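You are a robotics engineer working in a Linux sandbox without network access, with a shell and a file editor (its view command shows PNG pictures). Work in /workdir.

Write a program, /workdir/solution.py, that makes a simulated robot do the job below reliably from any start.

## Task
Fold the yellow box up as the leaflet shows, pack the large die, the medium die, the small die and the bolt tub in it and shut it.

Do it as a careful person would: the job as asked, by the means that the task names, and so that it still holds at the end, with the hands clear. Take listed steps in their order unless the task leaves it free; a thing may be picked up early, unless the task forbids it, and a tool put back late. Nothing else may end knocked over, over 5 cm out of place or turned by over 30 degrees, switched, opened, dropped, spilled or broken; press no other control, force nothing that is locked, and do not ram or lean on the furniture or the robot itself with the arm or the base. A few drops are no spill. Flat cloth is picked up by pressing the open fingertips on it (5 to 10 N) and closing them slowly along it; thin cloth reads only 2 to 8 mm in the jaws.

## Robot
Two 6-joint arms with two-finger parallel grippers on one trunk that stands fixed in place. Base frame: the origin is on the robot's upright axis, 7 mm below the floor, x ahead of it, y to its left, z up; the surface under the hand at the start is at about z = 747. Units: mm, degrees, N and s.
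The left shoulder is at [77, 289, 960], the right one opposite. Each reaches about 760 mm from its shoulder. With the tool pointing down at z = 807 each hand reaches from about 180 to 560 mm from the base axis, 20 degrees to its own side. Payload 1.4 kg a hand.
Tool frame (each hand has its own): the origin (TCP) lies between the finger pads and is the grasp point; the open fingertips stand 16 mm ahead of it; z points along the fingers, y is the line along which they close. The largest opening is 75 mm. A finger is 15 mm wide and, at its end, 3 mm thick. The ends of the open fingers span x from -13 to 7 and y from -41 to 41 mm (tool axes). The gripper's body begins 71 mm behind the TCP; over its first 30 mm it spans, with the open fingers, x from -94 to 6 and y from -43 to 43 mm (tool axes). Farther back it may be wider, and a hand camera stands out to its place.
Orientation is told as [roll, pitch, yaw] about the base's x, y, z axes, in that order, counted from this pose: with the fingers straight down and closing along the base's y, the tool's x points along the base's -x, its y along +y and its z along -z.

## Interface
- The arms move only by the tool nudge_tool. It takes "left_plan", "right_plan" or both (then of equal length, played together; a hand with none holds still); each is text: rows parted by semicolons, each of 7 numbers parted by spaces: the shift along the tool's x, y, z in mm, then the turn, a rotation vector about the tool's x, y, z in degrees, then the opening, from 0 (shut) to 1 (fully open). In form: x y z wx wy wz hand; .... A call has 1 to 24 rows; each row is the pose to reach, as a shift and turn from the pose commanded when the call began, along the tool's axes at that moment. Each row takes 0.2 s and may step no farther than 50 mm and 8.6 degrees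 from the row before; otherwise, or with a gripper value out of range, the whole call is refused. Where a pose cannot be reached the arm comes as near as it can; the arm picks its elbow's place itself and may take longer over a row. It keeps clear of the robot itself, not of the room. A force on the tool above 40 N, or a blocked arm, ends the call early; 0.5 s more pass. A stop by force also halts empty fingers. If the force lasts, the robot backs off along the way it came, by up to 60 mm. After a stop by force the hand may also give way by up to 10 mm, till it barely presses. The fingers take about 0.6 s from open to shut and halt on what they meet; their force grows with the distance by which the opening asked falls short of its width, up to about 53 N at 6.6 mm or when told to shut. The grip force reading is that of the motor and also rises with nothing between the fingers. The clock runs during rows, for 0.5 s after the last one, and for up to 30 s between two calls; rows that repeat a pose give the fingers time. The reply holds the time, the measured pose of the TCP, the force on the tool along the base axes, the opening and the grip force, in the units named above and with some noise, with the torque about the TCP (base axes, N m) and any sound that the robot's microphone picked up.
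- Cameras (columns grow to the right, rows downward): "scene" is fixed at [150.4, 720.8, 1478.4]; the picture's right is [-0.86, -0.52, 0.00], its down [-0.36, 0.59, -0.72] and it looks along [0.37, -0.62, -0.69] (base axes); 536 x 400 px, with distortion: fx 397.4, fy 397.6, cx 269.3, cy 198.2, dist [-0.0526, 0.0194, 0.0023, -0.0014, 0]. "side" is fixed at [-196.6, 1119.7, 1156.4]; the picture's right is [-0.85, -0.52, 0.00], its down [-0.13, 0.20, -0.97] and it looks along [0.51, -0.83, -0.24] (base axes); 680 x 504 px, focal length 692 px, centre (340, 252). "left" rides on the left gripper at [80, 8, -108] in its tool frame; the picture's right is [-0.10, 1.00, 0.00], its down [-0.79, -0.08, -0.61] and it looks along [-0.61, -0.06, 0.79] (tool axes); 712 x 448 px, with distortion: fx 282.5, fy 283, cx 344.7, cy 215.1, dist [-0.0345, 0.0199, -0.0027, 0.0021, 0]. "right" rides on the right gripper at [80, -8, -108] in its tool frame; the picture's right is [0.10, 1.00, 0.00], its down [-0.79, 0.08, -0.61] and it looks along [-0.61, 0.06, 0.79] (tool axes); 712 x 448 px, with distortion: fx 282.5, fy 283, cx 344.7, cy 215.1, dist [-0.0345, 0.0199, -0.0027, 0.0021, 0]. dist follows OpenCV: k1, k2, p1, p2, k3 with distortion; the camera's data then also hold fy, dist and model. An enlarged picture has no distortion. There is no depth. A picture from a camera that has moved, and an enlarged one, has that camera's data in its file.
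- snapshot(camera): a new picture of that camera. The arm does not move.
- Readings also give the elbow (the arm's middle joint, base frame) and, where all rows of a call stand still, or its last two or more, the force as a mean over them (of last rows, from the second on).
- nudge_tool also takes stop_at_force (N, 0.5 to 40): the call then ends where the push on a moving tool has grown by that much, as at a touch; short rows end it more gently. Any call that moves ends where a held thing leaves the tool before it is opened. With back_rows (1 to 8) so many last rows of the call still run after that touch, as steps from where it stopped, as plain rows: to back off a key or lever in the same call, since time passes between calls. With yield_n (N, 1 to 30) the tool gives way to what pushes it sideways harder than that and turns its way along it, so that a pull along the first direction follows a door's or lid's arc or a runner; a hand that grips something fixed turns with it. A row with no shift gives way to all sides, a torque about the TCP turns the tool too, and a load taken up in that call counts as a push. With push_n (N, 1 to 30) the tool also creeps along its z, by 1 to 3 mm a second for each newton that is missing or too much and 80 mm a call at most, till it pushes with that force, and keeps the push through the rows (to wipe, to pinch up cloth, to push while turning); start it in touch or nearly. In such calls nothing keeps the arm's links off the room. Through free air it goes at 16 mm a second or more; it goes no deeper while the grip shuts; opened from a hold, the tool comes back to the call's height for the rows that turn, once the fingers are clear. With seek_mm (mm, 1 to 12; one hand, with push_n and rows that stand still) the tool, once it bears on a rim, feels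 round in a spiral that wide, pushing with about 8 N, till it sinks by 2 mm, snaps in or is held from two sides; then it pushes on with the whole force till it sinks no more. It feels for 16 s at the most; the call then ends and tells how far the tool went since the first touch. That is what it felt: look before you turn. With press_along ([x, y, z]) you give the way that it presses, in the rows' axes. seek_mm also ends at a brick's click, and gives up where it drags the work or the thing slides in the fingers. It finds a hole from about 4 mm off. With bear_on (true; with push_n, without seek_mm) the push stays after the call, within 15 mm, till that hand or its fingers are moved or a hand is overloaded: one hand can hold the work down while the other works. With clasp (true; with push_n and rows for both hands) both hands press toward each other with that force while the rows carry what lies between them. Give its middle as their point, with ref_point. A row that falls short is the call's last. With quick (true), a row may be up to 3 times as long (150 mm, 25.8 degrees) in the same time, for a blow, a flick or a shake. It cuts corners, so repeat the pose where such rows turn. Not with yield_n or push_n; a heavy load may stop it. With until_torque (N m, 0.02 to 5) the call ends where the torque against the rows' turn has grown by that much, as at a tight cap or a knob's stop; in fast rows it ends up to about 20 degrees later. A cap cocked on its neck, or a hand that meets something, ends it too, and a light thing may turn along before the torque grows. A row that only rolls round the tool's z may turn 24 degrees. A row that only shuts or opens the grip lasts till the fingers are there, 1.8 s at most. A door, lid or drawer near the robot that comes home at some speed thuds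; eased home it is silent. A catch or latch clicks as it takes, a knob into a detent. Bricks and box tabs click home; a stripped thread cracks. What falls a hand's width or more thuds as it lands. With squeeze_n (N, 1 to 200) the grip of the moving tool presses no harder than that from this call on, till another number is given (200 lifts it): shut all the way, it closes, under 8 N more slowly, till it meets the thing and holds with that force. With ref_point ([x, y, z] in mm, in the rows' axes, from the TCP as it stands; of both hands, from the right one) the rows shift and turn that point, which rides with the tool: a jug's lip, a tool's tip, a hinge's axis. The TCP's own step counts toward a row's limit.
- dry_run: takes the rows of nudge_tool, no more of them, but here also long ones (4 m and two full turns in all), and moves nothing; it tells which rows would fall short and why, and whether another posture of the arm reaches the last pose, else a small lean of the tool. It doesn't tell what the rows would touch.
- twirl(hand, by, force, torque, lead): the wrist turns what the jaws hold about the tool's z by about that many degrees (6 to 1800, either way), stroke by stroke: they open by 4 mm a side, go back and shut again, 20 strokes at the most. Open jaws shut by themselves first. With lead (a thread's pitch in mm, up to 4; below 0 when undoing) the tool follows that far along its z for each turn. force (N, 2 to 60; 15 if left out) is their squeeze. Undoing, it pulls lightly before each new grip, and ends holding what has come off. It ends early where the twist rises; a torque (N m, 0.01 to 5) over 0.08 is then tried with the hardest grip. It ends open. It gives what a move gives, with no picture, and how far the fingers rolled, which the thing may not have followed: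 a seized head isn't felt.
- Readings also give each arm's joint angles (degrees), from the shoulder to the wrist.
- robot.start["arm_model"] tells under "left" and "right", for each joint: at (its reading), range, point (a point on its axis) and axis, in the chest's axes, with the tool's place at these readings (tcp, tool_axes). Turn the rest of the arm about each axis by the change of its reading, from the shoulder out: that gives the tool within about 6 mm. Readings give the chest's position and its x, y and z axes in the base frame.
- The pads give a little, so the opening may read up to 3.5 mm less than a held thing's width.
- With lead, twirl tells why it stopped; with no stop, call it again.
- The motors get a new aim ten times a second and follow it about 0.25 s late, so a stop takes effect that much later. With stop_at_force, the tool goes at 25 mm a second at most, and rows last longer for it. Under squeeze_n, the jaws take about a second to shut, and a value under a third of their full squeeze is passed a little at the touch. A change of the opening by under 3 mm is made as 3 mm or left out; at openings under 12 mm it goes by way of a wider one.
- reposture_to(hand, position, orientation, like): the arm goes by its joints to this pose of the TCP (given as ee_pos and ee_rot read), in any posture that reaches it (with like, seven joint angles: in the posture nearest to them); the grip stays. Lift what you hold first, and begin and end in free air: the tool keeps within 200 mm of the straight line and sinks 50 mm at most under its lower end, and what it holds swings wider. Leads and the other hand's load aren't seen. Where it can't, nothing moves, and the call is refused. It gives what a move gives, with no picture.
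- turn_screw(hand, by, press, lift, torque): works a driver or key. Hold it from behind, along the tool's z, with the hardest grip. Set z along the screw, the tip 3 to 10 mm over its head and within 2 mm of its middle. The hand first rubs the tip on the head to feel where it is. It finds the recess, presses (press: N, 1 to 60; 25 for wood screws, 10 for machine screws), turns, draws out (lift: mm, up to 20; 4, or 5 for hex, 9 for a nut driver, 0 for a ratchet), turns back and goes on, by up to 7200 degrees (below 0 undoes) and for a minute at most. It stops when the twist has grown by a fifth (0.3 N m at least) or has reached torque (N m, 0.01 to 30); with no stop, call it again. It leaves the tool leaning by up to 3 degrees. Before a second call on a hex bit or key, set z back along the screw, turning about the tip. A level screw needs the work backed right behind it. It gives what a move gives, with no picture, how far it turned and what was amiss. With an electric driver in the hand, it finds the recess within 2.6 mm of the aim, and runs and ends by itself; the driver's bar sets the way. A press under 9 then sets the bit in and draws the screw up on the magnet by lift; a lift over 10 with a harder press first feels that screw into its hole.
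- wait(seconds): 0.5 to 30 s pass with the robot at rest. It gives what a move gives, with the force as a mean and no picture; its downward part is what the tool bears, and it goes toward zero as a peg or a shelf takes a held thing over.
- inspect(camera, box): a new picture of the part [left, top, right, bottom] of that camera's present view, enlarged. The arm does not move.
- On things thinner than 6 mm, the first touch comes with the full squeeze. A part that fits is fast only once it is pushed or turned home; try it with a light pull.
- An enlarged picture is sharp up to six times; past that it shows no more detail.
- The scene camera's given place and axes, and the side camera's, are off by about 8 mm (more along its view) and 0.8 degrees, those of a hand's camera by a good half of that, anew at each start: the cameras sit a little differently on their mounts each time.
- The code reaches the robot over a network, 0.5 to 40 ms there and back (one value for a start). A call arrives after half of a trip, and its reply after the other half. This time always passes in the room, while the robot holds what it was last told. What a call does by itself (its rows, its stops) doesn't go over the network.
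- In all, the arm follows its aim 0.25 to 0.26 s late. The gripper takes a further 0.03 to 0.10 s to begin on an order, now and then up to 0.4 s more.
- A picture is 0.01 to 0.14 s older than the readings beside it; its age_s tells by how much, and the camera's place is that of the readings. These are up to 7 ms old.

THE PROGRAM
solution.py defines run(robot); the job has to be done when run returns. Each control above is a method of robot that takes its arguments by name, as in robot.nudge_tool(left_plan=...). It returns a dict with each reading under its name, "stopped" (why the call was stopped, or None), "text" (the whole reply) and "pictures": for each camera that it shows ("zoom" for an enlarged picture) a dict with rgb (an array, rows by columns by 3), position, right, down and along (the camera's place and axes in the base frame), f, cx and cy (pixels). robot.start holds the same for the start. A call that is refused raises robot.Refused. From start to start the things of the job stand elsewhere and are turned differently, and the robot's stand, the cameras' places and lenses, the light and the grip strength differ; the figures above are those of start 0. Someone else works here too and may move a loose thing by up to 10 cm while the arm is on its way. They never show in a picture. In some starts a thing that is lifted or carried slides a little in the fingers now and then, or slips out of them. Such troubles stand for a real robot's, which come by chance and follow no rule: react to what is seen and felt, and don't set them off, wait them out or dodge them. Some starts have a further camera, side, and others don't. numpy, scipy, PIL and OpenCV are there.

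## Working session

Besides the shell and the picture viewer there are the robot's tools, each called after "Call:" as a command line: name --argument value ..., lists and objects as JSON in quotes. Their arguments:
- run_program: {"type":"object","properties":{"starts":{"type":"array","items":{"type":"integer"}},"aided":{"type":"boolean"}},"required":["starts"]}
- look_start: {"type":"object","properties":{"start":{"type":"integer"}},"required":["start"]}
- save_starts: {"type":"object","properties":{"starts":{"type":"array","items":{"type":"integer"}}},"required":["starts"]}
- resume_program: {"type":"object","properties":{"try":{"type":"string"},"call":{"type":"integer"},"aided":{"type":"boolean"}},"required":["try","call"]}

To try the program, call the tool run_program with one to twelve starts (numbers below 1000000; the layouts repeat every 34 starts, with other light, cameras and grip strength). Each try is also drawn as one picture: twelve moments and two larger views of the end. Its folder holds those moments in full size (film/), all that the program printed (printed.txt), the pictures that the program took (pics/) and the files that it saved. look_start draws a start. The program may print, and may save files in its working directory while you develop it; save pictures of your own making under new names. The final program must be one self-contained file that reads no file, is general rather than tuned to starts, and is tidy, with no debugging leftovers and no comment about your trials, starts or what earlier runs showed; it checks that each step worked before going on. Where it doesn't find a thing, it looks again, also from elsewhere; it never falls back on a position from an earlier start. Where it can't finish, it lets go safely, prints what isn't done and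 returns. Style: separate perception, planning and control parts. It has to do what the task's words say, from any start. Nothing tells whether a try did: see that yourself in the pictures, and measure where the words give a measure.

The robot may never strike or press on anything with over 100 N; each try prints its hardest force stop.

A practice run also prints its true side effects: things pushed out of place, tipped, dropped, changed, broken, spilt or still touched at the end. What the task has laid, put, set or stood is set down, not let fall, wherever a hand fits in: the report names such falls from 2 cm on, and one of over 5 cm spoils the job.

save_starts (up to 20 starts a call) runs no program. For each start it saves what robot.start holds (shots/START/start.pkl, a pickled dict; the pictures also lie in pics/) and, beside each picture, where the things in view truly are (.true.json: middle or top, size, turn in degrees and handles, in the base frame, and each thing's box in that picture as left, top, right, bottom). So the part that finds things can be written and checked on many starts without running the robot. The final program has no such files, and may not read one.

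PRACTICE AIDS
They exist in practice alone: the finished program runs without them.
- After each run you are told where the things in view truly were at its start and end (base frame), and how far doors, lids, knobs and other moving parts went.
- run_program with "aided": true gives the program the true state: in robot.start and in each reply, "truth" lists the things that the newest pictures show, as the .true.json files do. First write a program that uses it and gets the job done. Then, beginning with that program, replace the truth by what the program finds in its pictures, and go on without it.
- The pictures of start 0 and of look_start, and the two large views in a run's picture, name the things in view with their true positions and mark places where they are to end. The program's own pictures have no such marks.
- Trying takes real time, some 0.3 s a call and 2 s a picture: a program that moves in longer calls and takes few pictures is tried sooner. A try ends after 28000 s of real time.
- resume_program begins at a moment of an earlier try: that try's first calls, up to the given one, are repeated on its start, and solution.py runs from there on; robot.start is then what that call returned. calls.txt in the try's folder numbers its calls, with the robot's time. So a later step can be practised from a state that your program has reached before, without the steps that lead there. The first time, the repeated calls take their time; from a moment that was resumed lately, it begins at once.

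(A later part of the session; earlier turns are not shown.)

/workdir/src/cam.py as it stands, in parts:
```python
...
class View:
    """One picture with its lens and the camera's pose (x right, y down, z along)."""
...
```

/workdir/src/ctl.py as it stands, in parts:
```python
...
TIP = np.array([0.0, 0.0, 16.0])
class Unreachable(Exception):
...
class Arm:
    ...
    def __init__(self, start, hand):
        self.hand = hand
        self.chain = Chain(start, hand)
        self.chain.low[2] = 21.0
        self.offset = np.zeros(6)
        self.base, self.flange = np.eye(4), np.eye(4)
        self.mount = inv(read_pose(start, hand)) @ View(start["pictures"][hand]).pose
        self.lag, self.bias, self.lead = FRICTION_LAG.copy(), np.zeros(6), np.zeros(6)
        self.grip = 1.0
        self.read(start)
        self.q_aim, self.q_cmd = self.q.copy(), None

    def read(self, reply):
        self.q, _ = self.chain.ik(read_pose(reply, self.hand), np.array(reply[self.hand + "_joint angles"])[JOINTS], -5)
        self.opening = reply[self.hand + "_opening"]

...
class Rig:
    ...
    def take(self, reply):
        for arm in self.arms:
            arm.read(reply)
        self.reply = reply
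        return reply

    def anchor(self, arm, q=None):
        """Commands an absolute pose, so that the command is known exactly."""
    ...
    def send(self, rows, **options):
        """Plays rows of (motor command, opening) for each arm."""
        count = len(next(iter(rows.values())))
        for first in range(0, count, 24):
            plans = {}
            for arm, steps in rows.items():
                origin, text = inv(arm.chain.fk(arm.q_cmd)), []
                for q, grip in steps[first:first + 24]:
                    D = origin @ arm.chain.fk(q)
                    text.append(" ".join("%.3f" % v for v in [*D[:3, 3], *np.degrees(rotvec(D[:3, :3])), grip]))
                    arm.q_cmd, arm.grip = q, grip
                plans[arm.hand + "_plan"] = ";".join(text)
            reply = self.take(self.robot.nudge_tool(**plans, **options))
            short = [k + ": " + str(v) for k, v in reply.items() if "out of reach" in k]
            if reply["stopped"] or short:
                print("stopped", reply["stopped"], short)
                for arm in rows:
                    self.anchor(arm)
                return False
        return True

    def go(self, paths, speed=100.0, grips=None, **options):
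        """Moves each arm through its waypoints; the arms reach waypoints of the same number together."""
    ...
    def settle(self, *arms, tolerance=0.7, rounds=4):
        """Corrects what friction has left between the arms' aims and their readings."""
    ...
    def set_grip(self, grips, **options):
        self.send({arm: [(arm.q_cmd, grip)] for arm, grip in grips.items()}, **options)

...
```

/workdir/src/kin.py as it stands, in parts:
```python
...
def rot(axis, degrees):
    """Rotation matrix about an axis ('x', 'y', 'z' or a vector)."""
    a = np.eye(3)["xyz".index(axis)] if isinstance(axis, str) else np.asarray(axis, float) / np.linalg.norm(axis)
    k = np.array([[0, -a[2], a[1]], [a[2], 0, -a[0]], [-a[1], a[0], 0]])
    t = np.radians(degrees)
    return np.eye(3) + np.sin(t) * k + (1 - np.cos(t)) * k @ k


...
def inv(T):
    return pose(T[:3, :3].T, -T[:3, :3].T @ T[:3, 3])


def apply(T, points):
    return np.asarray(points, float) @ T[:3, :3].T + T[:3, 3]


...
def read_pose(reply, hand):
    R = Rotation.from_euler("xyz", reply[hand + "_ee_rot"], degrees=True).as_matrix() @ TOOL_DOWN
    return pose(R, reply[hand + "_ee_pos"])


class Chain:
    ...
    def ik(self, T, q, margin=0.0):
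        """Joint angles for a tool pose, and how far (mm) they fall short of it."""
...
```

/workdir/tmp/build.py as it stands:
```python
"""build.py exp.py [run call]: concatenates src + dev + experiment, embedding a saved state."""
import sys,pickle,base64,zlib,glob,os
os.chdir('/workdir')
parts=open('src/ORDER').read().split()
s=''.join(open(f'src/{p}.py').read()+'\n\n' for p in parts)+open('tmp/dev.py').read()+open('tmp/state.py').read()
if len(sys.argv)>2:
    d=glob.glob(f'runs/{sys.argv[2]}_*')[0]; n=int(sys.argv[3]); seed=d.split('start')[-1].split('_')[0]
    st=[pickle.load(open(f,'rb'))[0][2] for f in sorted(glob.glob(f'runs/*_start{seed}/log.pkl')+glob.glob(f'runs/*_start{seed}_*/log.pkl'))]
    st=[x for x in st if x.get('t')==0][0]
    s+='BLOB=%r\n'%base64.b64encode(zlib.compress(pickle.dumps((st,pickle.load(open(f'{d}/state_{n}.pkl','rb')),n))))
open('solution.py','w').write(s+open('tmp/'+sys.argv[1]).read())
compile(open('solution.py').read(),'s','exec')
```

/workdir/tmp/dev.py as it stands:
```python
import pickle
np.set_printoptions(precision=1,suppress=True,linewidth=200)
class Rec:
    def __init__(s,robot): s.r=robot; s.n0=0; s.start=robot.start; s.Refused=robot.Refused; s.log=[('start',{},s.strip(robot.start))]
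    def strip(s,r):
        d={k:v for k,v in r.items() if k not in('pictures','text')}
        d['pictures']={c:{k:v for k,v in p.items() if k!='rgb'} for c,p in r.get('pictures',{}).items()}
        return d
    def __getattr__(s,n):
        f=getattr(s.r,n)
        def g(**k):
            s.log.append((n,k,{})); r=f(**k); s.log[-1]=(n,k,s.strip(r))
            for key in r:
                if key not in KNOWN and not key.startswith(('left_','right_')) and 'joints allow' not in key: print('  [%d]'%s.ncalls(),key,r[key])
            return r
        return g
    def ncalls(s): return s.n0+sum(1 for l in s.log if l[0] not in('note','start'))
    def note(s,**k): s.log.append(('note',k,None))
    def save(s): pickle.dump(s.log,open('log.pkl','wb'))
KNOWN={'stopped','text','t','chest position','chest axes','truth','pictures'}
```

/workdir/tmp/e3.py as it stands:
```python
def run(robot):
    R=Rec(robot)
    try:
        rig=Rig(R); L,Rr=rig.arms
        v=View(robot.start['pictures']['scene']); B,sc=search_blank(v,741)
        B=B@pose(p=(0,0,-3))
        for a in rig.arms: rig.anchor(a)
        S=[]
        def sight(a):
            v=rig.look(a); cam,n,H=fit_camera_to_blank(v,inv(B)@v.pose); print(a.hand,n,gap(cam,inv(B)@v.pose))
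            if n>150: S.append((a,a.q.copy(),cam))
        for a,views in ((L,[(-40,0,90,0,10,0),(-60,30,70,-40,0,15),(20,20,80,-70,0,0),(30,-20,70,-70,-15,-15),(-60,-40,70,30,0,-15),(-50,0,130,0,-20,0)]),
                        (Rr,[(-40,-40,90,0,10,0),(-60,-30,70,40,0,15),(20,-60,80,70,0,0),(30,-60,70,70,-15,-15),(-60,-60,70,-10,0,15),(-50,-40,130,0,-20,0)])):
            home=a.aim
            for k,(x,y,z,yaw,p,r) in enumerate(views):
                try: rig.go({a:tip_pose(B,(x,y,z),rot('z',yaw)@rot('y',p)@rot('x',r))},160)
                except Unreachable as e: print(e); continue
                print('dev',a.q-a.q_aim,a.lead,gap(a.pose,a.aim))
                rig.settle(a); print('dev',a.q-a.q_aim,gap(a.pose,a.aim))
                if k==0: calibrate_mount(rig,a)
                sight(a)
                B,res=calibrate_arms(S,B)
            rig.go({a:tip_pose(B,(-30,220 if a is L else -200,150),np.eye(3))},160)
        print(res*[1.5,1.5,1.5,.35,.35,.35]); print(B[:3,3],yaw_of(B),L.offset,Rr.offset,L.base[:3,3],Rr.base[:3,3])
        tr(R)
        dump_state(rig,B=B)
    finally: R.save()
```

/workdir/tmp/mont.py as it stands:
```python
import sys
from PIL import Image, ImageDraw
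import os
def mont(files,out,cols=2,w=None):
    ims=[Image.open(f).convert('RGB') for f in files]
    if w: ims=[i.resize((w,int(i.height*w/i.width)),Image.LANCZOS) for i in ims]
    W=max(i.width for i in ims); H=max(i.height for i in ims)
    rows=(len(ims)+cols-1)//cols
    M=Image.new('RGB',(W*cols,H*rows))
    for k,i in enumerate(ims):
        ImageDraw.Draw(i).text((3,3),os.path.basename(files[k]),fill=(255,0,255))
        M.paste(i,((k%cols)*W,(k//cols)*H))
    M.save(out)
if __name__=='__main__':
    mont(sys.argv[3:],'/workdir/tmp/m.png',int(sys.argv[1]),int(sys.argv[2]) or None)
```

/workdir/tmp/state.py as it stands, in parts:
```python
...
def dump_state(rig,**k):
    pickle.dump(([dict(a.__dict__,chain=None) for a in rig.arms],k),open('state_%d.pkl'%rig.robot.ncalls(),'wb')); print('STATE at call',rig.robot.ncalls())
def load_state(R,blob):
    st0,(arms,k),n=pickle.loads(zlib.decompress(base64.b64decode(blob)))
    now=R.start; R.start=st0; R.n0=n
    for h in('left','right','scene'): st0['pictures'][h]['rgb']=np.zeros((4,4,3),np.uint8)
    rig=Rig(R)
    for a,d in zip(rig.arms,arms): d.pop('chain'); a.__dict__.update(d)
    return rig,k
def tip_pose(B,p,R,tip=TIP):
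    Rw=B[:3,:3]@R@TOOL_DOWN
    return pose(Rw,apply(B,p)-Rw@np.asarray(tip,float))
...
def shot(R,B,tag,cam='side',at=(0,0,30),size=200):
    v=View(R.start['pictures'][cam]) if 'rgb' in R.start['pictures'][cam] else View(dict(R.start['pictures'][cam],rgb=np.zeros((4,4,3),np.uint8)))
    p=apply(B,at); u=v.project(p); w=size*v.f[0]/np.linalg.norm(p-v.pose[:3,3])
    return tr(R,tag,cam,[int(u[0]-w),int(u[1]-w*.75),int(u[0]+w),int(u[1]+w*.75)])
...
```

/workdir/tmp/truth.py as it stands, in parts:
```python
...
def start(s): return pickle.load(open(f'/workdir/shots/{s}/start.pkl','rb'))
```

Call:
run_program --starts '[10]' --aided true

```text
start 10: the program crashed; ended at 7 s after 9 calls; force stops 0; side effects: none; picture: runs/006_start10/film.png
truly, at the start (base frame, mm): yellow box middle [433.0, 79.0, 733.0], turned 8.0 degrees; large die middle [606.0, -165.0, 748.0], turned -45.0 degrees; yellow box inside top [433.0, 81.0, 734.0], turned 8.0 degrees; medium die middle [403.0, -212.0, 746.0], turned 47.0 degrees; small die middle [490.0, -215.0, 745.0], turned 85.0 degrees; bolt tub middle [366.0, -135.0, 747.0], turned 47.0 degrees; yellow box left side middle [324.0, 64.0, 733.0], turned to 0.0 degrees (shut 90.0, open 0.0); yellow box left front ear middle [337.0, -32.0, 733.0], turned to -0.0 degrees (shut 90.0, open 0.0); yellow box left back ear middle [311.0, 159.0, 733.0], turned to 0.0 degrees (shut 90.0, open 0.0); yellow box front wall middle [446.0, -15.0, 733.0], turned to -0.0 degrees (shut 90.0, open 0.0); yellow box wall top middle [450.0, -43.0, 733.0], turned to -0.0 degrees (shut 90.0, open 0.0); yellow box back wall middle [420.0, 174.0, 733.0], turned to -0.0 degrees (shut 90.0, open 0.0); yellow box inner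 wall middle [454.0, -69.0, 733.0], turned to 0.0 degrees (shut 90.0, open 0.0); yellow box left lid wing middle [309.0, 253.0, 733.0], turned to 0.0 degrees (shut 90.0, open 0.0); yellow box lid middle [408.0, 264.0, 733.0], turned to -0.0 degrees (shut 90.0, open 0.0); yellow box right side middle [543.0, 94.0, 733.0], turned to 0.0 degrees (shut 90.0, open 0.0)
truly, at the end (base frame, mm): yellow box middle [433.0, 79.0, 733.0], turned 8.0 degrees; large die middle [606.0, -165.0, 748.0], turned -45.0 degrees; yellow box inside top [433.0, 81.0, 734.0], turned 8.0 degrees; medium die middle [403.0, -212.0, 746.0], turned 47.0 degrees; small die middle [490.0, -215.0, 745.0], turned 85.0 degrees; bolt tub middle [366.0, -135.0, 747.0], turned 47.0 degrees; yellow box left side middle [324.0, 64.0, 733.0], turned to 0.0 degrees (shut 90.0, open 0.0); yellow box back wall middle [420.0, 174.0, 733.0], turned to -0.0 degrees (shut 90.0, open 0.0); yellow box left back ear middle [311.0, 159.0, 733.0], turned to 0.0 degrees (shut 90.0, open 0.0); yellow box front wall middle [446.0, -15.0, 733.0], turned to -0.0 degrees (shut 90.0, open 0.0); yellow box left front ear middle [337.0, -32.0, 733.0], turned to -0.0 degrees (shut 90.0, open 0.0); yellow box wall top middle [450.0, -43.0, 733.0], turned to -0.0 degrees (shut 90.0, open 0.0); yellow box right side middle [543.0, 94.0, 733.0], turned to 0.0 degrees (shut 90.0, open 0.0); yellow box right back ear middle [530.0, 189.0, 733.0], turned to 0.0 degrees (shut 90.0, open 0.0); yellow box lid middle [408.0, 264.0, 733.0], turned to -0.0 degrees (shut 90.0, open 0.0); yellow box inner wall middle [454.0, -69.0, 733.0], turned to 0.0 degrees (shut 90.0, open 0.0)
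truly, parts that move: yellow box left side turns from 90 (shut) to 0 (open) degrees: 0 at the start, 0 to 0 on the way, 0 at the end; yellow box left front ear turns from 90 (shut) to 0 (open) degrees: -0 at the start, -0 to -0 on the way, -0 at the end; yellow box left back ear turns from 90 (shut) to 0 (open) degrees: 0 at the start, 0 to 0 on the way, 0 at the end; yellow box front wall turns from 90 (shut) to 0 (open) degrees: -0 at the start, -0 to -0 on the way, -0 at the end; yellow box wall top turns from 90 (shut) to 0 (open) degrees: -0 at the start, -0 to -0 on the way, -0 at the end; yellow box back wall turns from 90 (shut) to 0 (open) degrees: -0 at the start, -0 to -0 on the way, -0 at the end; yellow box inner wall turns from 90 (shut) to 0 (open) degrees: 0 at the start, 0 to 0 on the way, 0 at the end; yellow box left lid wing turns from 90 (shut) to 0 (open) degrees: 0 at the start, 0 to 0 on the way, 0 at the end
dev [-0.2  0.3  0.1 -0.1  0.2 -0.2] [-1.  1. -1.  1. -1. -1.] (np.float64(3.4040644796265065), np.float64(0.317782261691038))
dev [ 0.   0.2 -0.2  0.5 -0.1 -0.3] (np.float64(1.6818496202273672), np.float64(0.6353448732872595))
  [8] 3.07 times; it has an f, cx and cy of its own 
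left mount [-4.7 -3.1  4.4] [-0.1 -0.8  0.   0.8]
  [9] taken 
Traceback (most recent call last):
  File "solution.py", line 609, in run
    sight(a)
    ~~~~~^^^
  File "solution.py", line 598, in sight
    v=rig.look(a); cam,n,H=fit_camera_to_blank(v,inv(B)@v.pose); print(a.hand,n,gap(cam,inv(B)@v.pose))
  File "solution.py", line 492, in look
    reply = self.take(self.robot.snapshot(camera=arm.hand))
  File "solution.py", line 404, in take
    arm.read(reply)
    ~~~~~~~~^^^^^^^
  File "solution.py", line 364, in read
    self.q, _ = self.chain.ik(read_pose(reply, self.hand), np.array(reply[self.hand + "_joint angles"])[JOINTS], -5)
                              ~~~~~~~~~^^^^^^^^^^^^^^^^^^
  File "solution.py", line 49, in read_pose
    R = Rotation.from_euler("xyz", reply[hand + "_ee_rot"], degrees=True).as_matrix() @ TOOL_DOWN
                                   ~~~~~^^^^^^^^^^^^^^^^^^
KeyError: 'left_ee_rot'
```

```bash
cd /workdir; python3 - <<'E'
s=open('src/ctl.py').read()
s=s.replace('''        self.mount = inv(read_pose(start, hand)) @ View(start["pictures"][hand]).pose
''','''        self.mount = self.stated_mount = inv(read_pose(start, hand)) @ View(start["pictures"][hand]).pose
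''')
s=s.replace('''        reply = self.take(self.robot.snapshot(camera=arm.hand))
        view = View(reply["pictures"][arm.hand])
''','''        view = View(self.robot.snapshot(camera=arm.hand)["pictures"][arm.hand])
        arm.q, _ = arm.chain.ik(view.pose @ inv(arm.stated_mount), arm.q, -5)
''')
open('src/ctl.py','w').write(s)
s=open('tmp/dev.py').read()
s=s.replace("if key not in KNOWN and","if key not in KNOWN and n not in('snapshot','inspect') and")
open('tmp/dev.py','w').write(s)
E
sed -i "s/print('dev',a.q-a.q_aim,a.lead,gap(a.pose,a.aim))/print('dev',a.q-a.q_aim,a.lead,np.array(gap(a.pose,a.aim)),end=' ')/; s/print('dev',a.q-a.q_aim,gap(a.pose,a.aim))/print(np.array(gap(a.pose,a.aim)),end=' ')/; s/n,gap(cam,inv(B)@v.pose))/n,np.array(gap(cam,inv(B)@v.pose)))/" tmp/e3.py; python3 tmp/build.py e3.py
```

```text
(no output)
```

Call:
run_program --starts '[10]' --aided true

```text
start 10: the program ran to its end; ended at 67 s after 66 calls; force stops 0; side effects: none; picture: runs/007_start10/film.png
truly, at the start (base frame, mm): yellow box middle [433.0, 79.0, 733.0], turned 8.0 degrees; large die middle [606.0, -165.0, 748.0], turned -45.0 degrees; yellow box inside top [433.0, 81.0, 734.0], turned 8.0 degrees; medium die middle [403.0, -212.0, 746.0], turned 47.0 degrees; small die middle [490.0, -215.0, 745.0], turned 85.0 degrees; bolt tub middle [366.0, -135.0, 747.0], turned 47.0 degrees; yellow box left side middle [324.0, 64.0, 733.0], turned to 0.0 degrees (shut 90.0, open 0.0); yellow box left front ear middle [337.0, -32.0, 733.0], turned to -0.0 degrees (shut 90.0, open 0.0); yellow box left back ear middle [311.0, 159.0, 733.0], turned to 0.0 degrees (shut 90.0, open 0.0); yellow box front wall middle [446.0, -15.0, 733.0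], turned to -0.0 degrees (shut 90.0, open 0.0); yellow box wall top middle [450.0, -43.0, 733.0], turned to -0.0 degrees (shut 90.0, open 0.0); yellow box back wall middle [420.0, 174.0, 733.0], turned to -0.0 degrees (shut 90.0, open 0.0); yellow box inner wall middle [454.0, -69.0, 733.0], turned to 0.0 degrees (shut 90.0, open 0.0); yellow box left lid wing middle [309.0, 253.0, 733.0], turned to 0.0 degrees (shut 90.0, open 0.0); yellow box lid middle [408.0, 264.0, 733.0], turned to -0.0 degrees (shut 90.0, open 0.0); yellow box right side middle [543.0, 94.0, 733.0], turned to 0.0 degrees (shut 90.0, open 0.0)
truly, at the end (base frame, mm): yellow box middle [433.0, 79.0, 733.0], turned 8.0 degrees; large die middle [606.0, -165.0, 748.0], turned -45.0 degrees; yellow box inside top [433.0, 81.0, 734.0], turned 8.0 degrees; medium die middle [403.0, -212.0, 746.0], turned 47.0 degrees; small die middle [490.0, -215.0, 745.0], turned 85.0 degrees; bolt tub middle [366.0, -135.0, 747.0], turned 47.0 degrees; yellow box lid middle [408.0, 264.0, 733.0], turned to -0.0 degrees (shut 90.0, open 0.0); yellow box inner wall middle [454.0, -69.0, 733.0], turned to 0.0 degrees (shut 90.0, open 0.0); yellow box lid flap middle [396.0, 349.0, 733.0], turned to 0.0 degrees (shut 90.0, open 0.0); yellow box left lid wing middle [309.0, 253.0, 733.0], turned to 0.0 degrees (shut 90.0, open 0.0); yellow box wall top middle [450.0, -43.0, 733.0], turned to -0.0 degrees (shut 90.0, open 0.0); yellow box front wall middle [446.0, -15.0, 733.0], turned to -0.0 degrees (shut 90.0, open 0.0); yellow box left front ear middle [337.0, -32.0, 733.0], turned to -0.0 degrees (shut 90.0, open 0.0); yellow box back wall middle [420.0, 174.0, 733.0], turned to -0.0 degrees (shut 90.0, open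 0.0); yellow box right lid wing middle [507.0, 281.0, 733.0], turned to 0.0 degrees (shut 90.0, open 0.0); yellow box left back ear middle [311.0, 159.0, 733.0], turned to 0.0 degrees (shut 90.0, open 0.0)
truly, parts that move: yellow box left side turns from 90 (shut) to 0 (open) degrees: 0 at the start, 0 to 0 on the way, 0 at the end; yellow box left front ear turns from 90 (shut) to 0 (open) degrees: -0 at the start, -0 to -0 on the way, -0 at the end; yellow box left back ear turns from 90 (shut) to 0 (open) degrees: 0 at the start, 0 to 0 on the way, 0 at the end; yellow box front wall turns from 90 (shut) to 0 (open) degrees: -0 at the start, -0 to -0 on the way, -0 at the end; yellow box wall top turns from 90 (shut) to 0 (open) degrees: -0 at the start, -0 to -0 on the way, -0 at the end; yellow box back wall turns from 90 (shut) to 0 (open) degrees: -0 at the start, -0 to -0 on the way, -0 at the end; yellow box inner wall turns from 90 (shut) to 0 (open) degrees: 0 at the start, 0 to 0 on the way, 0 at the end; yellow box left lid wing turns from 90 (shut) to 0 (open) degrees: 0 at the start, 0 to 0 on the way, 0 at the end
dev [-0.3  0.4 -0.1  0.   0.1 -0.3] [-1.  1. -1.  1. -1. -1.] [3.5 0.3] [1.8 0.4] left mount [-4.7 -3.1  4.4] [-0.1 -0.8  0.   0.8]
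left 359 [20.4  0.7]
dev [-0.   0.5  0.3 -0.5 -0.2 -0.2] [ 1. -1.  1. -1.  1. -1.] [5.1 0.5] [1.7 0.3] left 338 [3.6 1.1]
dev [-0.1 -0.7  0.8 -0.2  0.3  0.5] [-1.  1. -1.  1. -1. -1.] [3.1 0.7] [2.4 0.4] left 258 [2.  0.3]
dev [-0.  -0.2 -0.3 -0.4  0.8 -0.2] [-1.  1. -1. -1. -1. -1.] [4.9 1.2] [7.9 1.5] left 217 [2.3 0.5]
dev [ 0.   0.4  0.5 -0.5  0.1 -0.4] [ 1. -1.  1. -1.  1.  1.] [5.5 0.6] [1.4 0.3] left 349 [1.5 0.4]
dev [-0.2  0.6 -0.3  0.6 -0.4  0.1] [ 1. -1. -1.  1.  1. -1.] [3.4 1. ] [2.4 0.4] left 335 [2.1 0.4]
right hand misses [397.  33. 835.] by 29 at [39. 68. 29. 86. 85. 32.]
dev [ 0.2 -0.2  0.6 -0.9 -0.   0.4] [ 1.  1. -1.  1. -1. -1.] [2.9 0.4] [3.4 0.9] right 270 [11.7  6.6]
right hand misses [451.  16. 823.] by 90 at [ 42.  81.  24.  86.  82. -22.]
dev [-0.1  0.7  0.7  0.3  0.3  0.3] [-1. -1.  1. -1.  1. -1.] [12.5  1.8] [2.5 0.5] right 405 [2.5 0.9]
dev [ 0.2  0.8  0.2 -0.  -0.1 -0.4] [-1. -1.  1. -1. -1.  1.] [7. 1.] [0.9 0.2] right 369 [5.5 0.4]
dev [ 0.   0.2  1.  -0.3 -0.2 -0.5] [ 1. -1. -1.  1.  1. -1.] [7.9 1.2] [0.9 0. ] right 327 [1.4 0.3]
[[ 1.4  0.5 -0.4 -0.1  0.4  0.2]
 [-0.2 -1.1  0.6 -0.1  0.  -0.1]
 [-0.1  1.8  0.6 -0.1  0.  -0. ]
 [ 0.1 -0.5 -0.7  0.  -0.1 -0.3]
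 [ 0.1  0.6  0.4  0.   0.1  0.2]
 [-1.6 -0.6 -0.3  0.1 -0.2 -0.1]
 [ 0.  -0.3  0.  -0.2  0.1 -0.2]
 [ 0.1 -1.6  0.6  0.2 -0.5  0.1]
 [ 2.7  0.3  0.9  0.1  0.2  0.1]
 [-0.1 -0.  -1.1  0.2 -0.1  0. ]]
[424.4  73.9 727.4] 7.014313147331592 [ 0.6  0.1  0.7  0.7 -0.1 -1.8] [-0.3  0.4  0.1  4.2  2.7  2.6] [-1.1 -0.4 -0.6] [1.1 0.4 0.6]
 #66 [433.0, 79.0, 733.0] 8.0 0 {}
STATE at call 66
```

```bash
cd /workdir; cat > tmp/e4.py <<'E'
def run(robot):
    R=Rec(robot)
    try:
        rig,k=load_state(R,BLOB); B=k['B']; L,Rr=rig.arms
        RH=rot('z',50)@rot('y',-30)
        RL=rot('y',-20)@rot('z',-90); F=(0,-38.5,16)
        rig.go({Rr:tip_pose(B,(40,-20,60),RH),L:tip_pose(B,(-150,10,70),RL,F)},160,grips={Rr:0})
        rig.go({Rr:tip_pose(B,(40,-20,12),RH),L:tip_pose(B,(-146,10,10),RL,F)},80); rig.settle(L,Rr)
        def wh(tag): 
            p=apply(inv(B)@L.pose,F); print(tag,'L',p,p-apply(inv(B)@L.aim,F),'R',apply(inv(B)@Rr.pose,TIP),end=' ')
        rig.go({Rr:tip_pose(B,(40,-20,-14),RH),L:tip_pose(B,(-146,10,-3),RL,F)},40); wh('down'); shot(R,B,'',at=(-60,0,30),size=130)
        rig.go({L:tip_pose(B,(-125,10,-2),RL,F)},30); wh('push'); shot(R,B,'',at=(-60,0,30),size=130)
        rig.go({L:tip_pose(B,(-124,10,10),RL,F)},30); wh('lift'); shot(R,B,'',at=(-60,0,30),size=130)
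        rig.go({L:tip_pose(B,(-118,10,22),RL,F)},30); wh('lift'); shot(R,B,'',at=(-60,0,30),size=130)
        rig.go({L:tip_pose(B,(-105,10,30),RL,F)},30); wh('lift'); shot(R,B,'',at=(-60,0,30),size=130)
        dump_state(rig,B=B)
        rig.go({L:tip_pose(B,(-88,10,34),RL,F)},30); wh('90'); shot(R,B,'',at=(-60,0,30),size=130)
        rig.go({L:tip_pose(B,(-135,10,50),RL,F)},60); wh('rel'); shot(R,B,'',at=(-60,0,30),size=130)
        R.wait(seconds=10); shot(R,B,'wait',at=(-60,0,30),size=130)
        dump_state(rig,B=B)
    finally: R.save()
E
python3 tmp/build.py e4.py 007 66
```

```text
(no output)
```

Call:
resume_program --try "007_start10" --call 66 --aided true

```text
start 10: the program ran to its end; ended at 98 s after 28 calls; force stops 0; side effects: die box is still touched; picture: runs/008_start10/film.png
truly, at the start (base frame, mm): yellow box middle [433.0, 79.0, 733.0], turned 8.0 degrees; large die middle [606.0, -165.0, 748.0], turned -45.0 degrees; yellow box inside top [433.0, 81.0, 734.0], turned 8.0 degrees; medium die middle [403.0, -212.0, 746.0], turned 47.0 degrees; small die middle [490.0, -215.0, 745.0], turned 85.0 degrees; bolt tub middle [366.0, -135.0, 747.0], turned 47.0 degrees; yellow box left side middle [324.0, 64.0, 733.0], turned to 0.0 degrees (shut 90.0, open 0.0); yellow box left front ear middle [337.0, -32.0, 733.0], turned to -0.0 degrees (shut 90.0, open 0.0); yellow box left back ear middle [311.0, 159.0, 733.0], turned to 0.0 degrees (shut 90.0, open 0.0); yellow box front wall middle [446.0, -15.0, 733.0], turned to -0.0 degrees (shut 90.0, open 0.0); yellow box wall top middle [450.0, -43.0, 733.0], turned to -0.0 degrees (shut 90.0, open 0.0); yellow box back wall middle [420.0, 174.0, 733.0], turned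 to -0.0 degrees (shut 90.0, open 0.0); yellow box inner wall middle [454.0, -69.0, 733.0], turned to 0.0 degrees (shut 90.0, open 0.0); yellow box left lid wing middle [309.0, 253.0, 733.0], turned to 0.0 degrees (shut 90.0, open 0.0); yellow box lid middle [408.0, 264.0, 733.0], turned to -0.0 degrees (shut 90.0, open 0.0); yellow box right side middle [543.0, 94.0, 733.0], turned to 0.0 degrees (shut 90.0, open 0.0)
truly, at the end (base frame, mm): yellow box middle [434.0, 80.0, 733.0], turned 8.0 degrees; large die middle [606.0, -165.0, 748.0], turned -45.0 degrees; yellow box inside top [434.0, 82.0, 734.0], turned 8.0 degrees; medium die middle [403.0, -212.0, 746.0], turned 47.0 degrees; small die middle [490.0, -215.0, 745.0], turned 85.0 degrees; bolt tub middle [366.0, -135.0, 747.0], turned 47.0 degrees; yellow box left side middle [324.0, 65.0, 733.0], turned to 0.0 degrees (shut 90.0, open 0.0); yellow box front wall middle [447.0, -15.0, 733.0], turned to 0.0 degrees (shut 90.0, open 0.0); yellow box right side middle [543.0, 95.0, 733.0], turned to 0.0 degrees (shut 90.0, open 0.0); yellow box left back ear middle [311.0, 159.0, 733.0], turned to 0.0 degrees (shut 90.0, open 0.0); yellow box right front ear middle [556.0, -2.0, 733.0], turned to 0.0 degrees (shut 90.0, open 0.0); yellow box wall top middle [450.0, -42.0, 733.0], turned to -0.0 degrees (shut 90.0, open 0.0); yellow box left front ear middle [338.0, -32.0, 733.0], turned to -0.0 degrees (shut 90.0, open 0.0); yellow box inner wall middle [454.0, -69.0, 733.0], turned to -0.0 degrees (shut 90.0, open 0.0); yellow box back wall middle [421.0, 175.0, 733.0], turned to 0.0 degrees (shut 90.0, open 0.0); yellow box right back ear middle [530.0, 189.0, 733.0], turned to 0.0 degrees (shut 90.0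, open 0.0)
truly, parts that move: yellow box left side turns from 90 (shut) to 0 (open) degrees: 0 at the start, 0 to 0 on the way, 0 at the end; yellow box left front ear turns from 90 (shut) to 0 (open) degrees: -0 at the start, -0 to -0 on the way, -0 at the end; yellow box left back ear turns from 90 (shut) to 0 (open) degrees: 0 at the start, 0 to 0 on the way, 0 at the end; yellow box front wall turns from 90 (shut) to 0 (open) degrees: -0 at the start, -0 to -0 on the way, 0 at the end; yellow box wall top turns from 90 (shut) to 0 (open) degrees: -0 at the start, -0 to -0 on the way, -0 at the end; yellow box back wall turns from 90 (shut) to 0 (open) degrees: -0 at the start, -0 to -0 on the way, 0 at the end; yellow box inner wall turns from 90 (shut) to 0 (open) degrees: 0 at the start, 0 to 0 on the way, -0 at the end; yellow box left lid wing turns from 90 (shut) to 0 (open) degrees: 0 at the start, 0 to 0 on the way, 0 at the end
.0, 79.0, 733.0] 8.0 0 {}
  [75] left hand out of reach, approached as far as the arm can row 3 (row 3: the arm would meet the other arm; short by 4.0 mm and 1.0 degrees)
stopped None ['left hand out of reach, approached as far as the arm can: row 3 (row 3: the arm would meet the other arm; short by 4.0 mm and 1.0 degrees)']
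push L [-143.8    7.1    3.4] [0. 0. 0.] R [ 40.1 -19.    9. ]  #77 [433.0, 80.0, 733.0] 8.0 0 {}
  [78] left hand out of reach, approached as far as the arm can row 1 (row 1: the arm would meet the other arm; short by 12.0 mm and 1.0 degrees)
stopped None ['left hand out of reach, approached as far as the arm can: row 1 (row 1: the arm would meet the other arm; short by 12.0 mm and 1.0 degrees)']
lift L [-144.     7.     3.5] [0. 0. 0.] R [ 40.1 -18.9   9. ]  #80 [433.0, 80.0, 733.0] 8.0 0 {}
  [81] left hand out of reach, approached as far as the arm can row 1 (row 1: the arm would meet the other arm; short by 13.0 mm and 1.0 degrees)
stopped None ['left hand out of reach, approached as far as the arm can: row 1 (row 1: the arm would meet the other arm; short by 13.0 mm and 1.0 degrees)']
lift L [-144.     7.     3.6] [0. 0. 0.] R [ 40.2 -18.9   9. ]  #83 [433.0, 80.0, 733.0] 8.0 0 {}
  [84] left hand out of reach, approached as far as the arm can row 1 (row 1: the arm would meet the other arm; short by 15.0 mm and 1.0 degrees)
stopped None ['left hand out of reach, approached as far as the arm can: row 1 (row 1: the arm would meet the other arm; short by 15.0 mm and 1.0 degrees)']
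lift L [-144.     7.     3.6] [0. 0. 0.] R [ 40.2 -18.9   9. ]  #86 [434.0, 80.0, 733.0] 8.0 0 {}
STATE at call 86
  [87] left hand out of reach, approached as far as the arm can row 1 (row 1: the arm would meet the other arm; short by 13.0 mm and 1.0 degrees)
stopped None ['left hand out of reach, approached as far as the arm can: row 1 (row 1: the arm would meet the other arm; short by 13.0 mm and 1.0 degrees)']
90 L [-144.     7.     3.6] [0. 0. 0.] R [ 40.2 -18.8   9. ]  #89 [434.0, 80.0, 733.0] 8.0 0 {}
  [90] left hand out of reach, approached as far as the arm can row 1 (row 1: the arm would meet the other arm; short by 20.0 mm and 1.0 degrees)
stopped None ['left hand out of reach, approached as far as the arm can: row 1 (row 1: the arm would meet the other arm; short by 20.0 mm and 1.0 degrees)']
rel L [-144.2    6.9    3.6] [0. 0. 0.] R [ 40.2 -18.8   9.1]  #92 [434.0, 80.0, 733.0] 8.0 0 {}
wait #94 [434.0, 80.0, 733.0] 8.0 0 {}
STATE at call 94
```

```bash
cd /workdir; head -8 runs/008_start10/printed.txt | cut -c1-250; ls runs/008_start10/pics runs/008_start10/film; cd runs/008_start10; python3 ../../tmp/mont.py 2 0 $(ls pics/*zoom.png | head -1) $(ls film/* | tail -1)
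```

```text
down L [-144.5    7.4    2.5] [ 1.5 -2.6  5.5] R [ 40. -19.   9.]  #74 [433.0, 79.0, 733.0] 8.0 0 {}
  [75] left hand out of reach, approached as far as the arm can row 3 (row 3: the arm would meet the other arm; short by 4.0 mm and 1.0 degrees)
stopped None ['left hand out of reach, approached as far as the arm can: row 3 (row 3: the arm would meet the other arm; short by 4.0 mm and 1.0 degrees)']
push L [-143.8    7.1    3.4] [0. 0. 0.] R [ 40.1 -19.    9. ]  #77 [433.0, 80.0, 733.0] 8.0 0 {}
  [78] left hand out of reach, approached as far as the arm can row 1 (row 1: the arm would meet the other arm; short by 12.0 mm and 1.0 degrees)
stopped None ['left hand out of reach, approached as far as the arm can: row 1 (row 1: the arm would meet the other arm; short by 12.0 mm and 1.0 degrees)']
lift L [-144.     7.     3.5] [0. 0. 0.] R [ 40.1 -18.9   9. ]  #80 [433.0, 80.0, 733.0] 8.0 0 {}
  [81] left hand out of reach, approached as far as the arm can row 1 (row 1: the arm would meet the other arm; short by 13.0 mm and 1.0 degrees)
runs/008_start10/film:
00_0s.png
01_10s.png
02_16s.png
03_28s.png
04_39s.png
05_45s.png
06_57s.png
07_62s.png
08_67s.png
09_79s.png
10_84s.png
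11_98s.png

runs/008_start10/pics:
079_scene.json
079_scene.png
088_zoom.json
088_zoom.png
092_zoom.json
092_zoom.png
095_zoom.json
095_zoom.png
098_zoom.json
098_zoom.png
102_zoom.json
102_zoom.png
105_zoom.json
105_zoom.png
108_zoom.json
108_zoom.png
111_zoom.json
111_zoom.png
```

View /workdir/tmp/m.png

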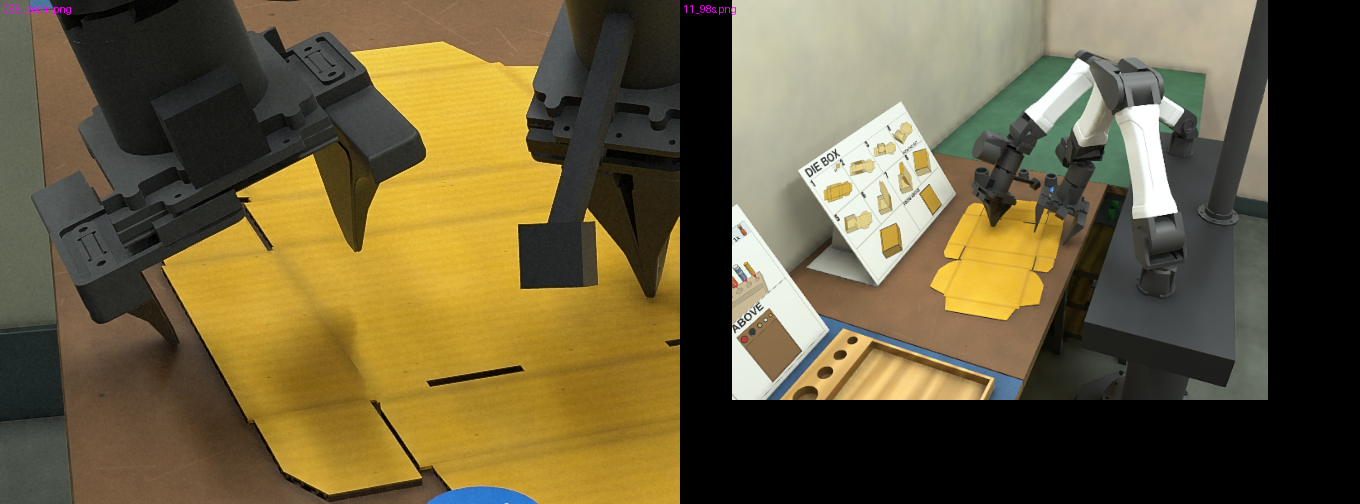

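```bash
cd /workdir; python3 - <<'E'
s=open('src/ctl.py').read()
s=s.replace('''                print("stopped", reply["stopped"], short)
                for arm in rows:
                    self.anchor(arm)
                return False''','''                raise Unreachable(str(reply["stopped"]) + str(short))''')
open('src/ctl.py','w').write(s)
E
sed -i "s/RH=rot('z',50)@rot('y',-30)/RH=rot('x',30)@rot('z',95)/; s/(40,-20,/(50,-40,/g" tmp/e4.py;  python3 tmp/build.py e4.py 007 66
```

```text
(no output)
```

Call:
resume_program --try "007_start10" --call 66 --aided true

```text
start 10: the program crashed; ended at 84 s after 17 calls; force stops 0; side effects: die box is still touched; picture: runs/009_start10/film.png
truly, at the start (base frame, mm): yellow box middle [433.0, 79.0, 733.0], turned 8.0 degrees; large die middle [606.0, -165.0, 748.0], turned -45.0 degrees; yellow box inside top [433.0, 81.0, 734.0], turned 8.0 degrees; medium die middle [403.0, -212.0, 746.0], turned 47.0 degrees; small die middle [490.0, -215.0, 745.0], turned 85.0 degrees; bolt tub middle [366.0, -135.0, 747.0], turned 47.0 degrees; yellow box left side middle [324.0, 64.0, 733.0], turned to 0.0 degrees (shut 90.0, open 0.0); yellow box left front ear middle [337.0, -32.0, 733.0], turned to -0.0 degrees (shut 90.0, open 0.0); yellow box left back ear middle [311.0, 159.0, 733.0], turned to 0.0 degrees (shut 90.0, open 0.0); yellow box front wall middle [446.0, -15.0, 733.0], turned to -0.0 degrees (shut 90.0, open 0.0); yellow box wall top middle [450.0, -43.0, 733.0], turned to -0.0 degrees (shut 90.0, open 0.0); yellow box back wall middle [420.0, 174.0, 733.0], turned to -0.0 degrees (shut 90.0, open 0.0); yellow box inner wall middle [454.0, -69.0, 733.0], turned to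 0.0 degrees (shut 90.0, open 0.0); yellow box left lid wing middle [309.0, 253.0, 733.0], turned to 0.0 degrees (shut 90.0, open 0.0); yellow box lid middle [408.0, 264.0, 733.0], turned to -0.0 degrees (shut 90.0, open 0.0); yellow box right side middle [543.0, 94.0, 733.0], turned to 0.0 degrees (shut 90.0, open 0.0)
truly, at the end (base frame, mm): yellow box middle [433.0, 80.0, 733.0], turned 8.0 degrees; large die middle [606.0, -165.0, 748.0], turned -45.0 degrees; yellow box inside top [433.0, 81.0, 734.0], turned 8.0 degrees; medium die middle [403.0, -212.0, 746.0], turned 47.0 degrees; small die middle [490.0, -215.0, 745.0], turned 85.0 degrees; bolt tub middle [366.0, -135.0, 747.0], turned 47.0 degrees; yellow box left side middle [324.0, 65.0, 733.0], turned to 0.0 degrees (shut 90.0, open 0.0); yellow box front wall middle [446.0, -15.0, 733.0], turned to 0.0 degrees (shut 90.0, open 0.0); yellow box right front ear middle [556.0, -2.0, 733.0], turned to 0.0 degrees (shut 90.0, open 0.0); yellow box right side middle [543.0, 95.0, 733.0], turned to 0.0 degrees (shut 90.0, open 0.0); yellow box wall top middle [450.0, -42.0, 733.0], turned to -0.0 degrees (shut 90.0, open 0.0); yellow box left back ear middle [311.0, 159.0, 733.0], turned to 0.0 degrees (shut 90.0, open 0.0); yellow box inner wall middle [454.0, -69.0, 733.0], turned to -0.0 degrees (shut 90.0, open 0.0); yellow box left front ear middle [337.0, -32.0, 733.0], turned to 0.0 degrees (shut 90.0, open 0.0); yellow box back wall middle [420.0, 174.0, 733.0], turned to 0.0 degrees (shut 90.0, open 0.0); yellow box right back ear middle [530.0, 189.0, 733.0], turned to 0.0 degrees (shut 90.0, open 0.0)
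truly, parts that move: yellow box left side turns from 90 (shut) to 0 (open) degrees: 0 at the start, 0 to 0 on the way, 0 at the end; yellow box left front ear turns from 90 (shut) to 0 (open) degrees: -0 at the start, -0 to -0 on the way, 0 at the end; yellow box left back ear turns from 90 (shut) to 0 (open) degrees: 0 at the start, 0 to 0 on the way, 0 at the end; yellow box front wall turns from 90 (shut) to 0 (open) degrees: -0 at the start, -0 to -0 on the way, 0 at the end; yellow box wall top turns from 90 (shut) to 0 (open) degrees: -0 at the start, -0 to -0 on the way, -0 at the end; yellow box back wall turns from 90 (shut) to 0 (open) degrees: -0 at the start, -0 to -0 on the way, 0 at the end; yellow box inner wall turns from 90 (shut) to 0 (open) degrees: 0 at the start, 0 to 0 on the way, -0 at the end; yellow box left lid wing turns from 90 (shut) to 0 (open) degrees: 0 at the start, 0 to 0 on the way, 0 at the end
down L [-145.3   11.5    2.7] [0.7 1.5 5.7] R [ 50.8 -38.9   8.8]  #74 [433.0, 79.0, 733.0] 8.0 0 {}
push L [-144.    11.9    2.5] [-19.    1.9   4.5] R [ 50.8 -38.9   8.8]  #76 [433.0, 80.0, 733.0] 8.0 0 {}
lift L [-134.6   15.1    5.5] [-10.6   5.1  -4.5] R [ 50.9 -38.9   8.8]  #78 [433.0, 80.0, 733.0] 8.0 0 {}
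lift L [-124.7    8.9   17.9] [-6.7 -1.1 -4.1] R [ 50.9 -38.8   8.8]  #80 [433.0, 80.0, 733.0] 8.0 0 {}
lift L [-111.4    9.6   26.5] [-6.4 -0.4 -3.5] R [ 50.9 -38.7   8.8]  #82 [433.0, 80.0, 733.0] 8.0 0 {}
STATE at call 82
  [83] left hand out of reach, approached as far as the arm can row 3 (row 3: the arm would meet the other arm; short by 7.0 mm and 0.0 degrees)
Traceback (most recent call last):
  File "solution.py", line 603, in run
    rig.go({L:tip_pose(B,(-88,10,34),RL,F)},30); wh('90'); shot(R,B,'',at=(-60,0,30),size=130)
    ~~~~~~^^^^^^^^^^^^^^^^^^^^^^^^^^^^^^^^^^^^^
  File "solution.py", line 453, in go
    return self.play(targets, grips, **options)
           ~~~~~~~~~^^^^^^^^^^^^^^^^^^^^^^^^^^^
  File "solution.py", line 465, in play
    return self.send(rows, **options)
           ~~~~~~~~~^^^^^^^^^^^^^^^^^
  File "solution.py", line 432, in send
    raise Unreachable(str(reply["stopped"]) + str(short))
<run_path>.Unreachable: None['left hand out of reach, approached as far as the arm can: row 3 (row 3: the arm would meet the other arm; short by 7.0 mm and 0.0 degrees)']
```

```bash
cd /workdir; cd runs/009_start10; python3 ../../tmp/mont.py 2 0 $(ls pics/*zoom.png | head -3 | tail -2) $(ls pics/*zoom.png | tail -1) $(ls film/* | tail -1)
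```

```text
(no output)
```

View /workdir/tmp/m.png

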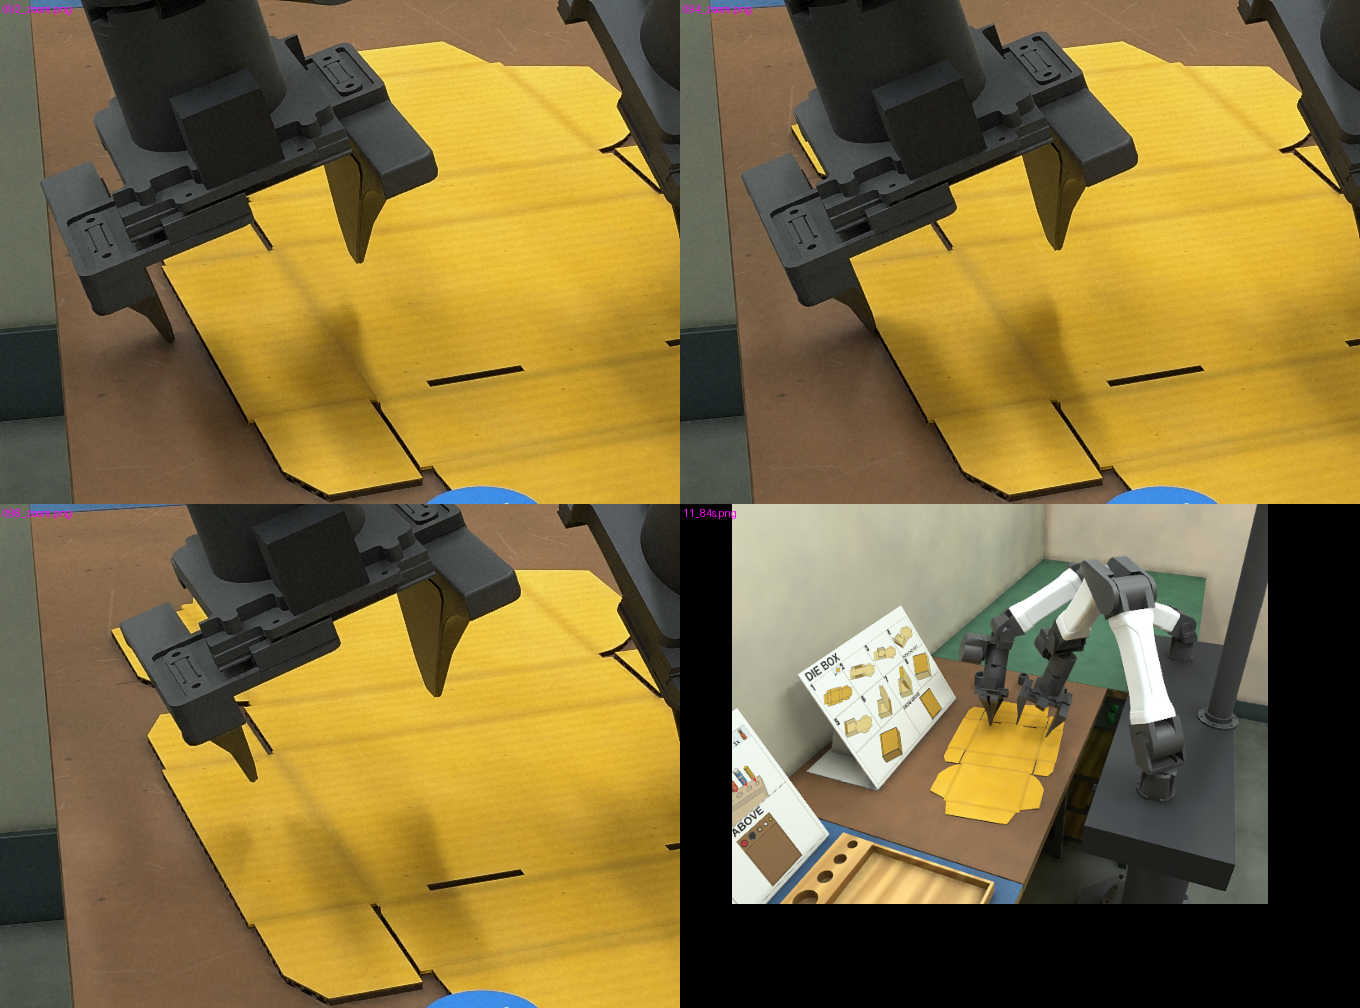

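```bash
cd /workdir; cat > tmp/e4.py <<'E'
def run(robot):
    R=Rec(robot)
    try:
        rig,k=load_state(R,BLOB); B=k['B']; L,Rr=rig.arms
        def P(x,z,roll,op): return tip_pose(B,(x,10,z),rot('y',roll)@rot('z',-90),(0,op/2,16))
        def wh(tag): 
            T=inv(B)@L.pose; print(tag,'in',apply(T,(0,L.opening/2,16)),'out',apply(T,(0,-L.opening/2,16)),L.opening,rig.reply['left_finger_force'],end=' '); shot(R,B,'',at=(-90,0,20),size=90)
        rig.go({L:P(-70,70,-3,72)},160,grips={L:72/75})
        rig.go({L:P(-70,12,-3,72)},80); rig.settle(L)
        rig.go({L:P(-70,-8,-3,72)},40); wh('down')
        rig.set_grip({L:66/75}); wh('66')
        rig.set_grip({L:60/75}); wh('60')
        dump_state(rig,B=B)
        x=-76
        rig.go({L:P(x,-10,8,60)},40); wh('8')
        rig.go({L:P(x,-10,18,57)},40,grips={L:57/75}); wh('18')
        rig.go({L:P(x,-10,28,57)},40); wh('28')
        dump_state(rig,B=B)
        rig.set_grip({L:1}); wh('open')
    finally: R.save()
E
python3 tmp/build.py e4.py 007 66
```

```text
(no output)
```

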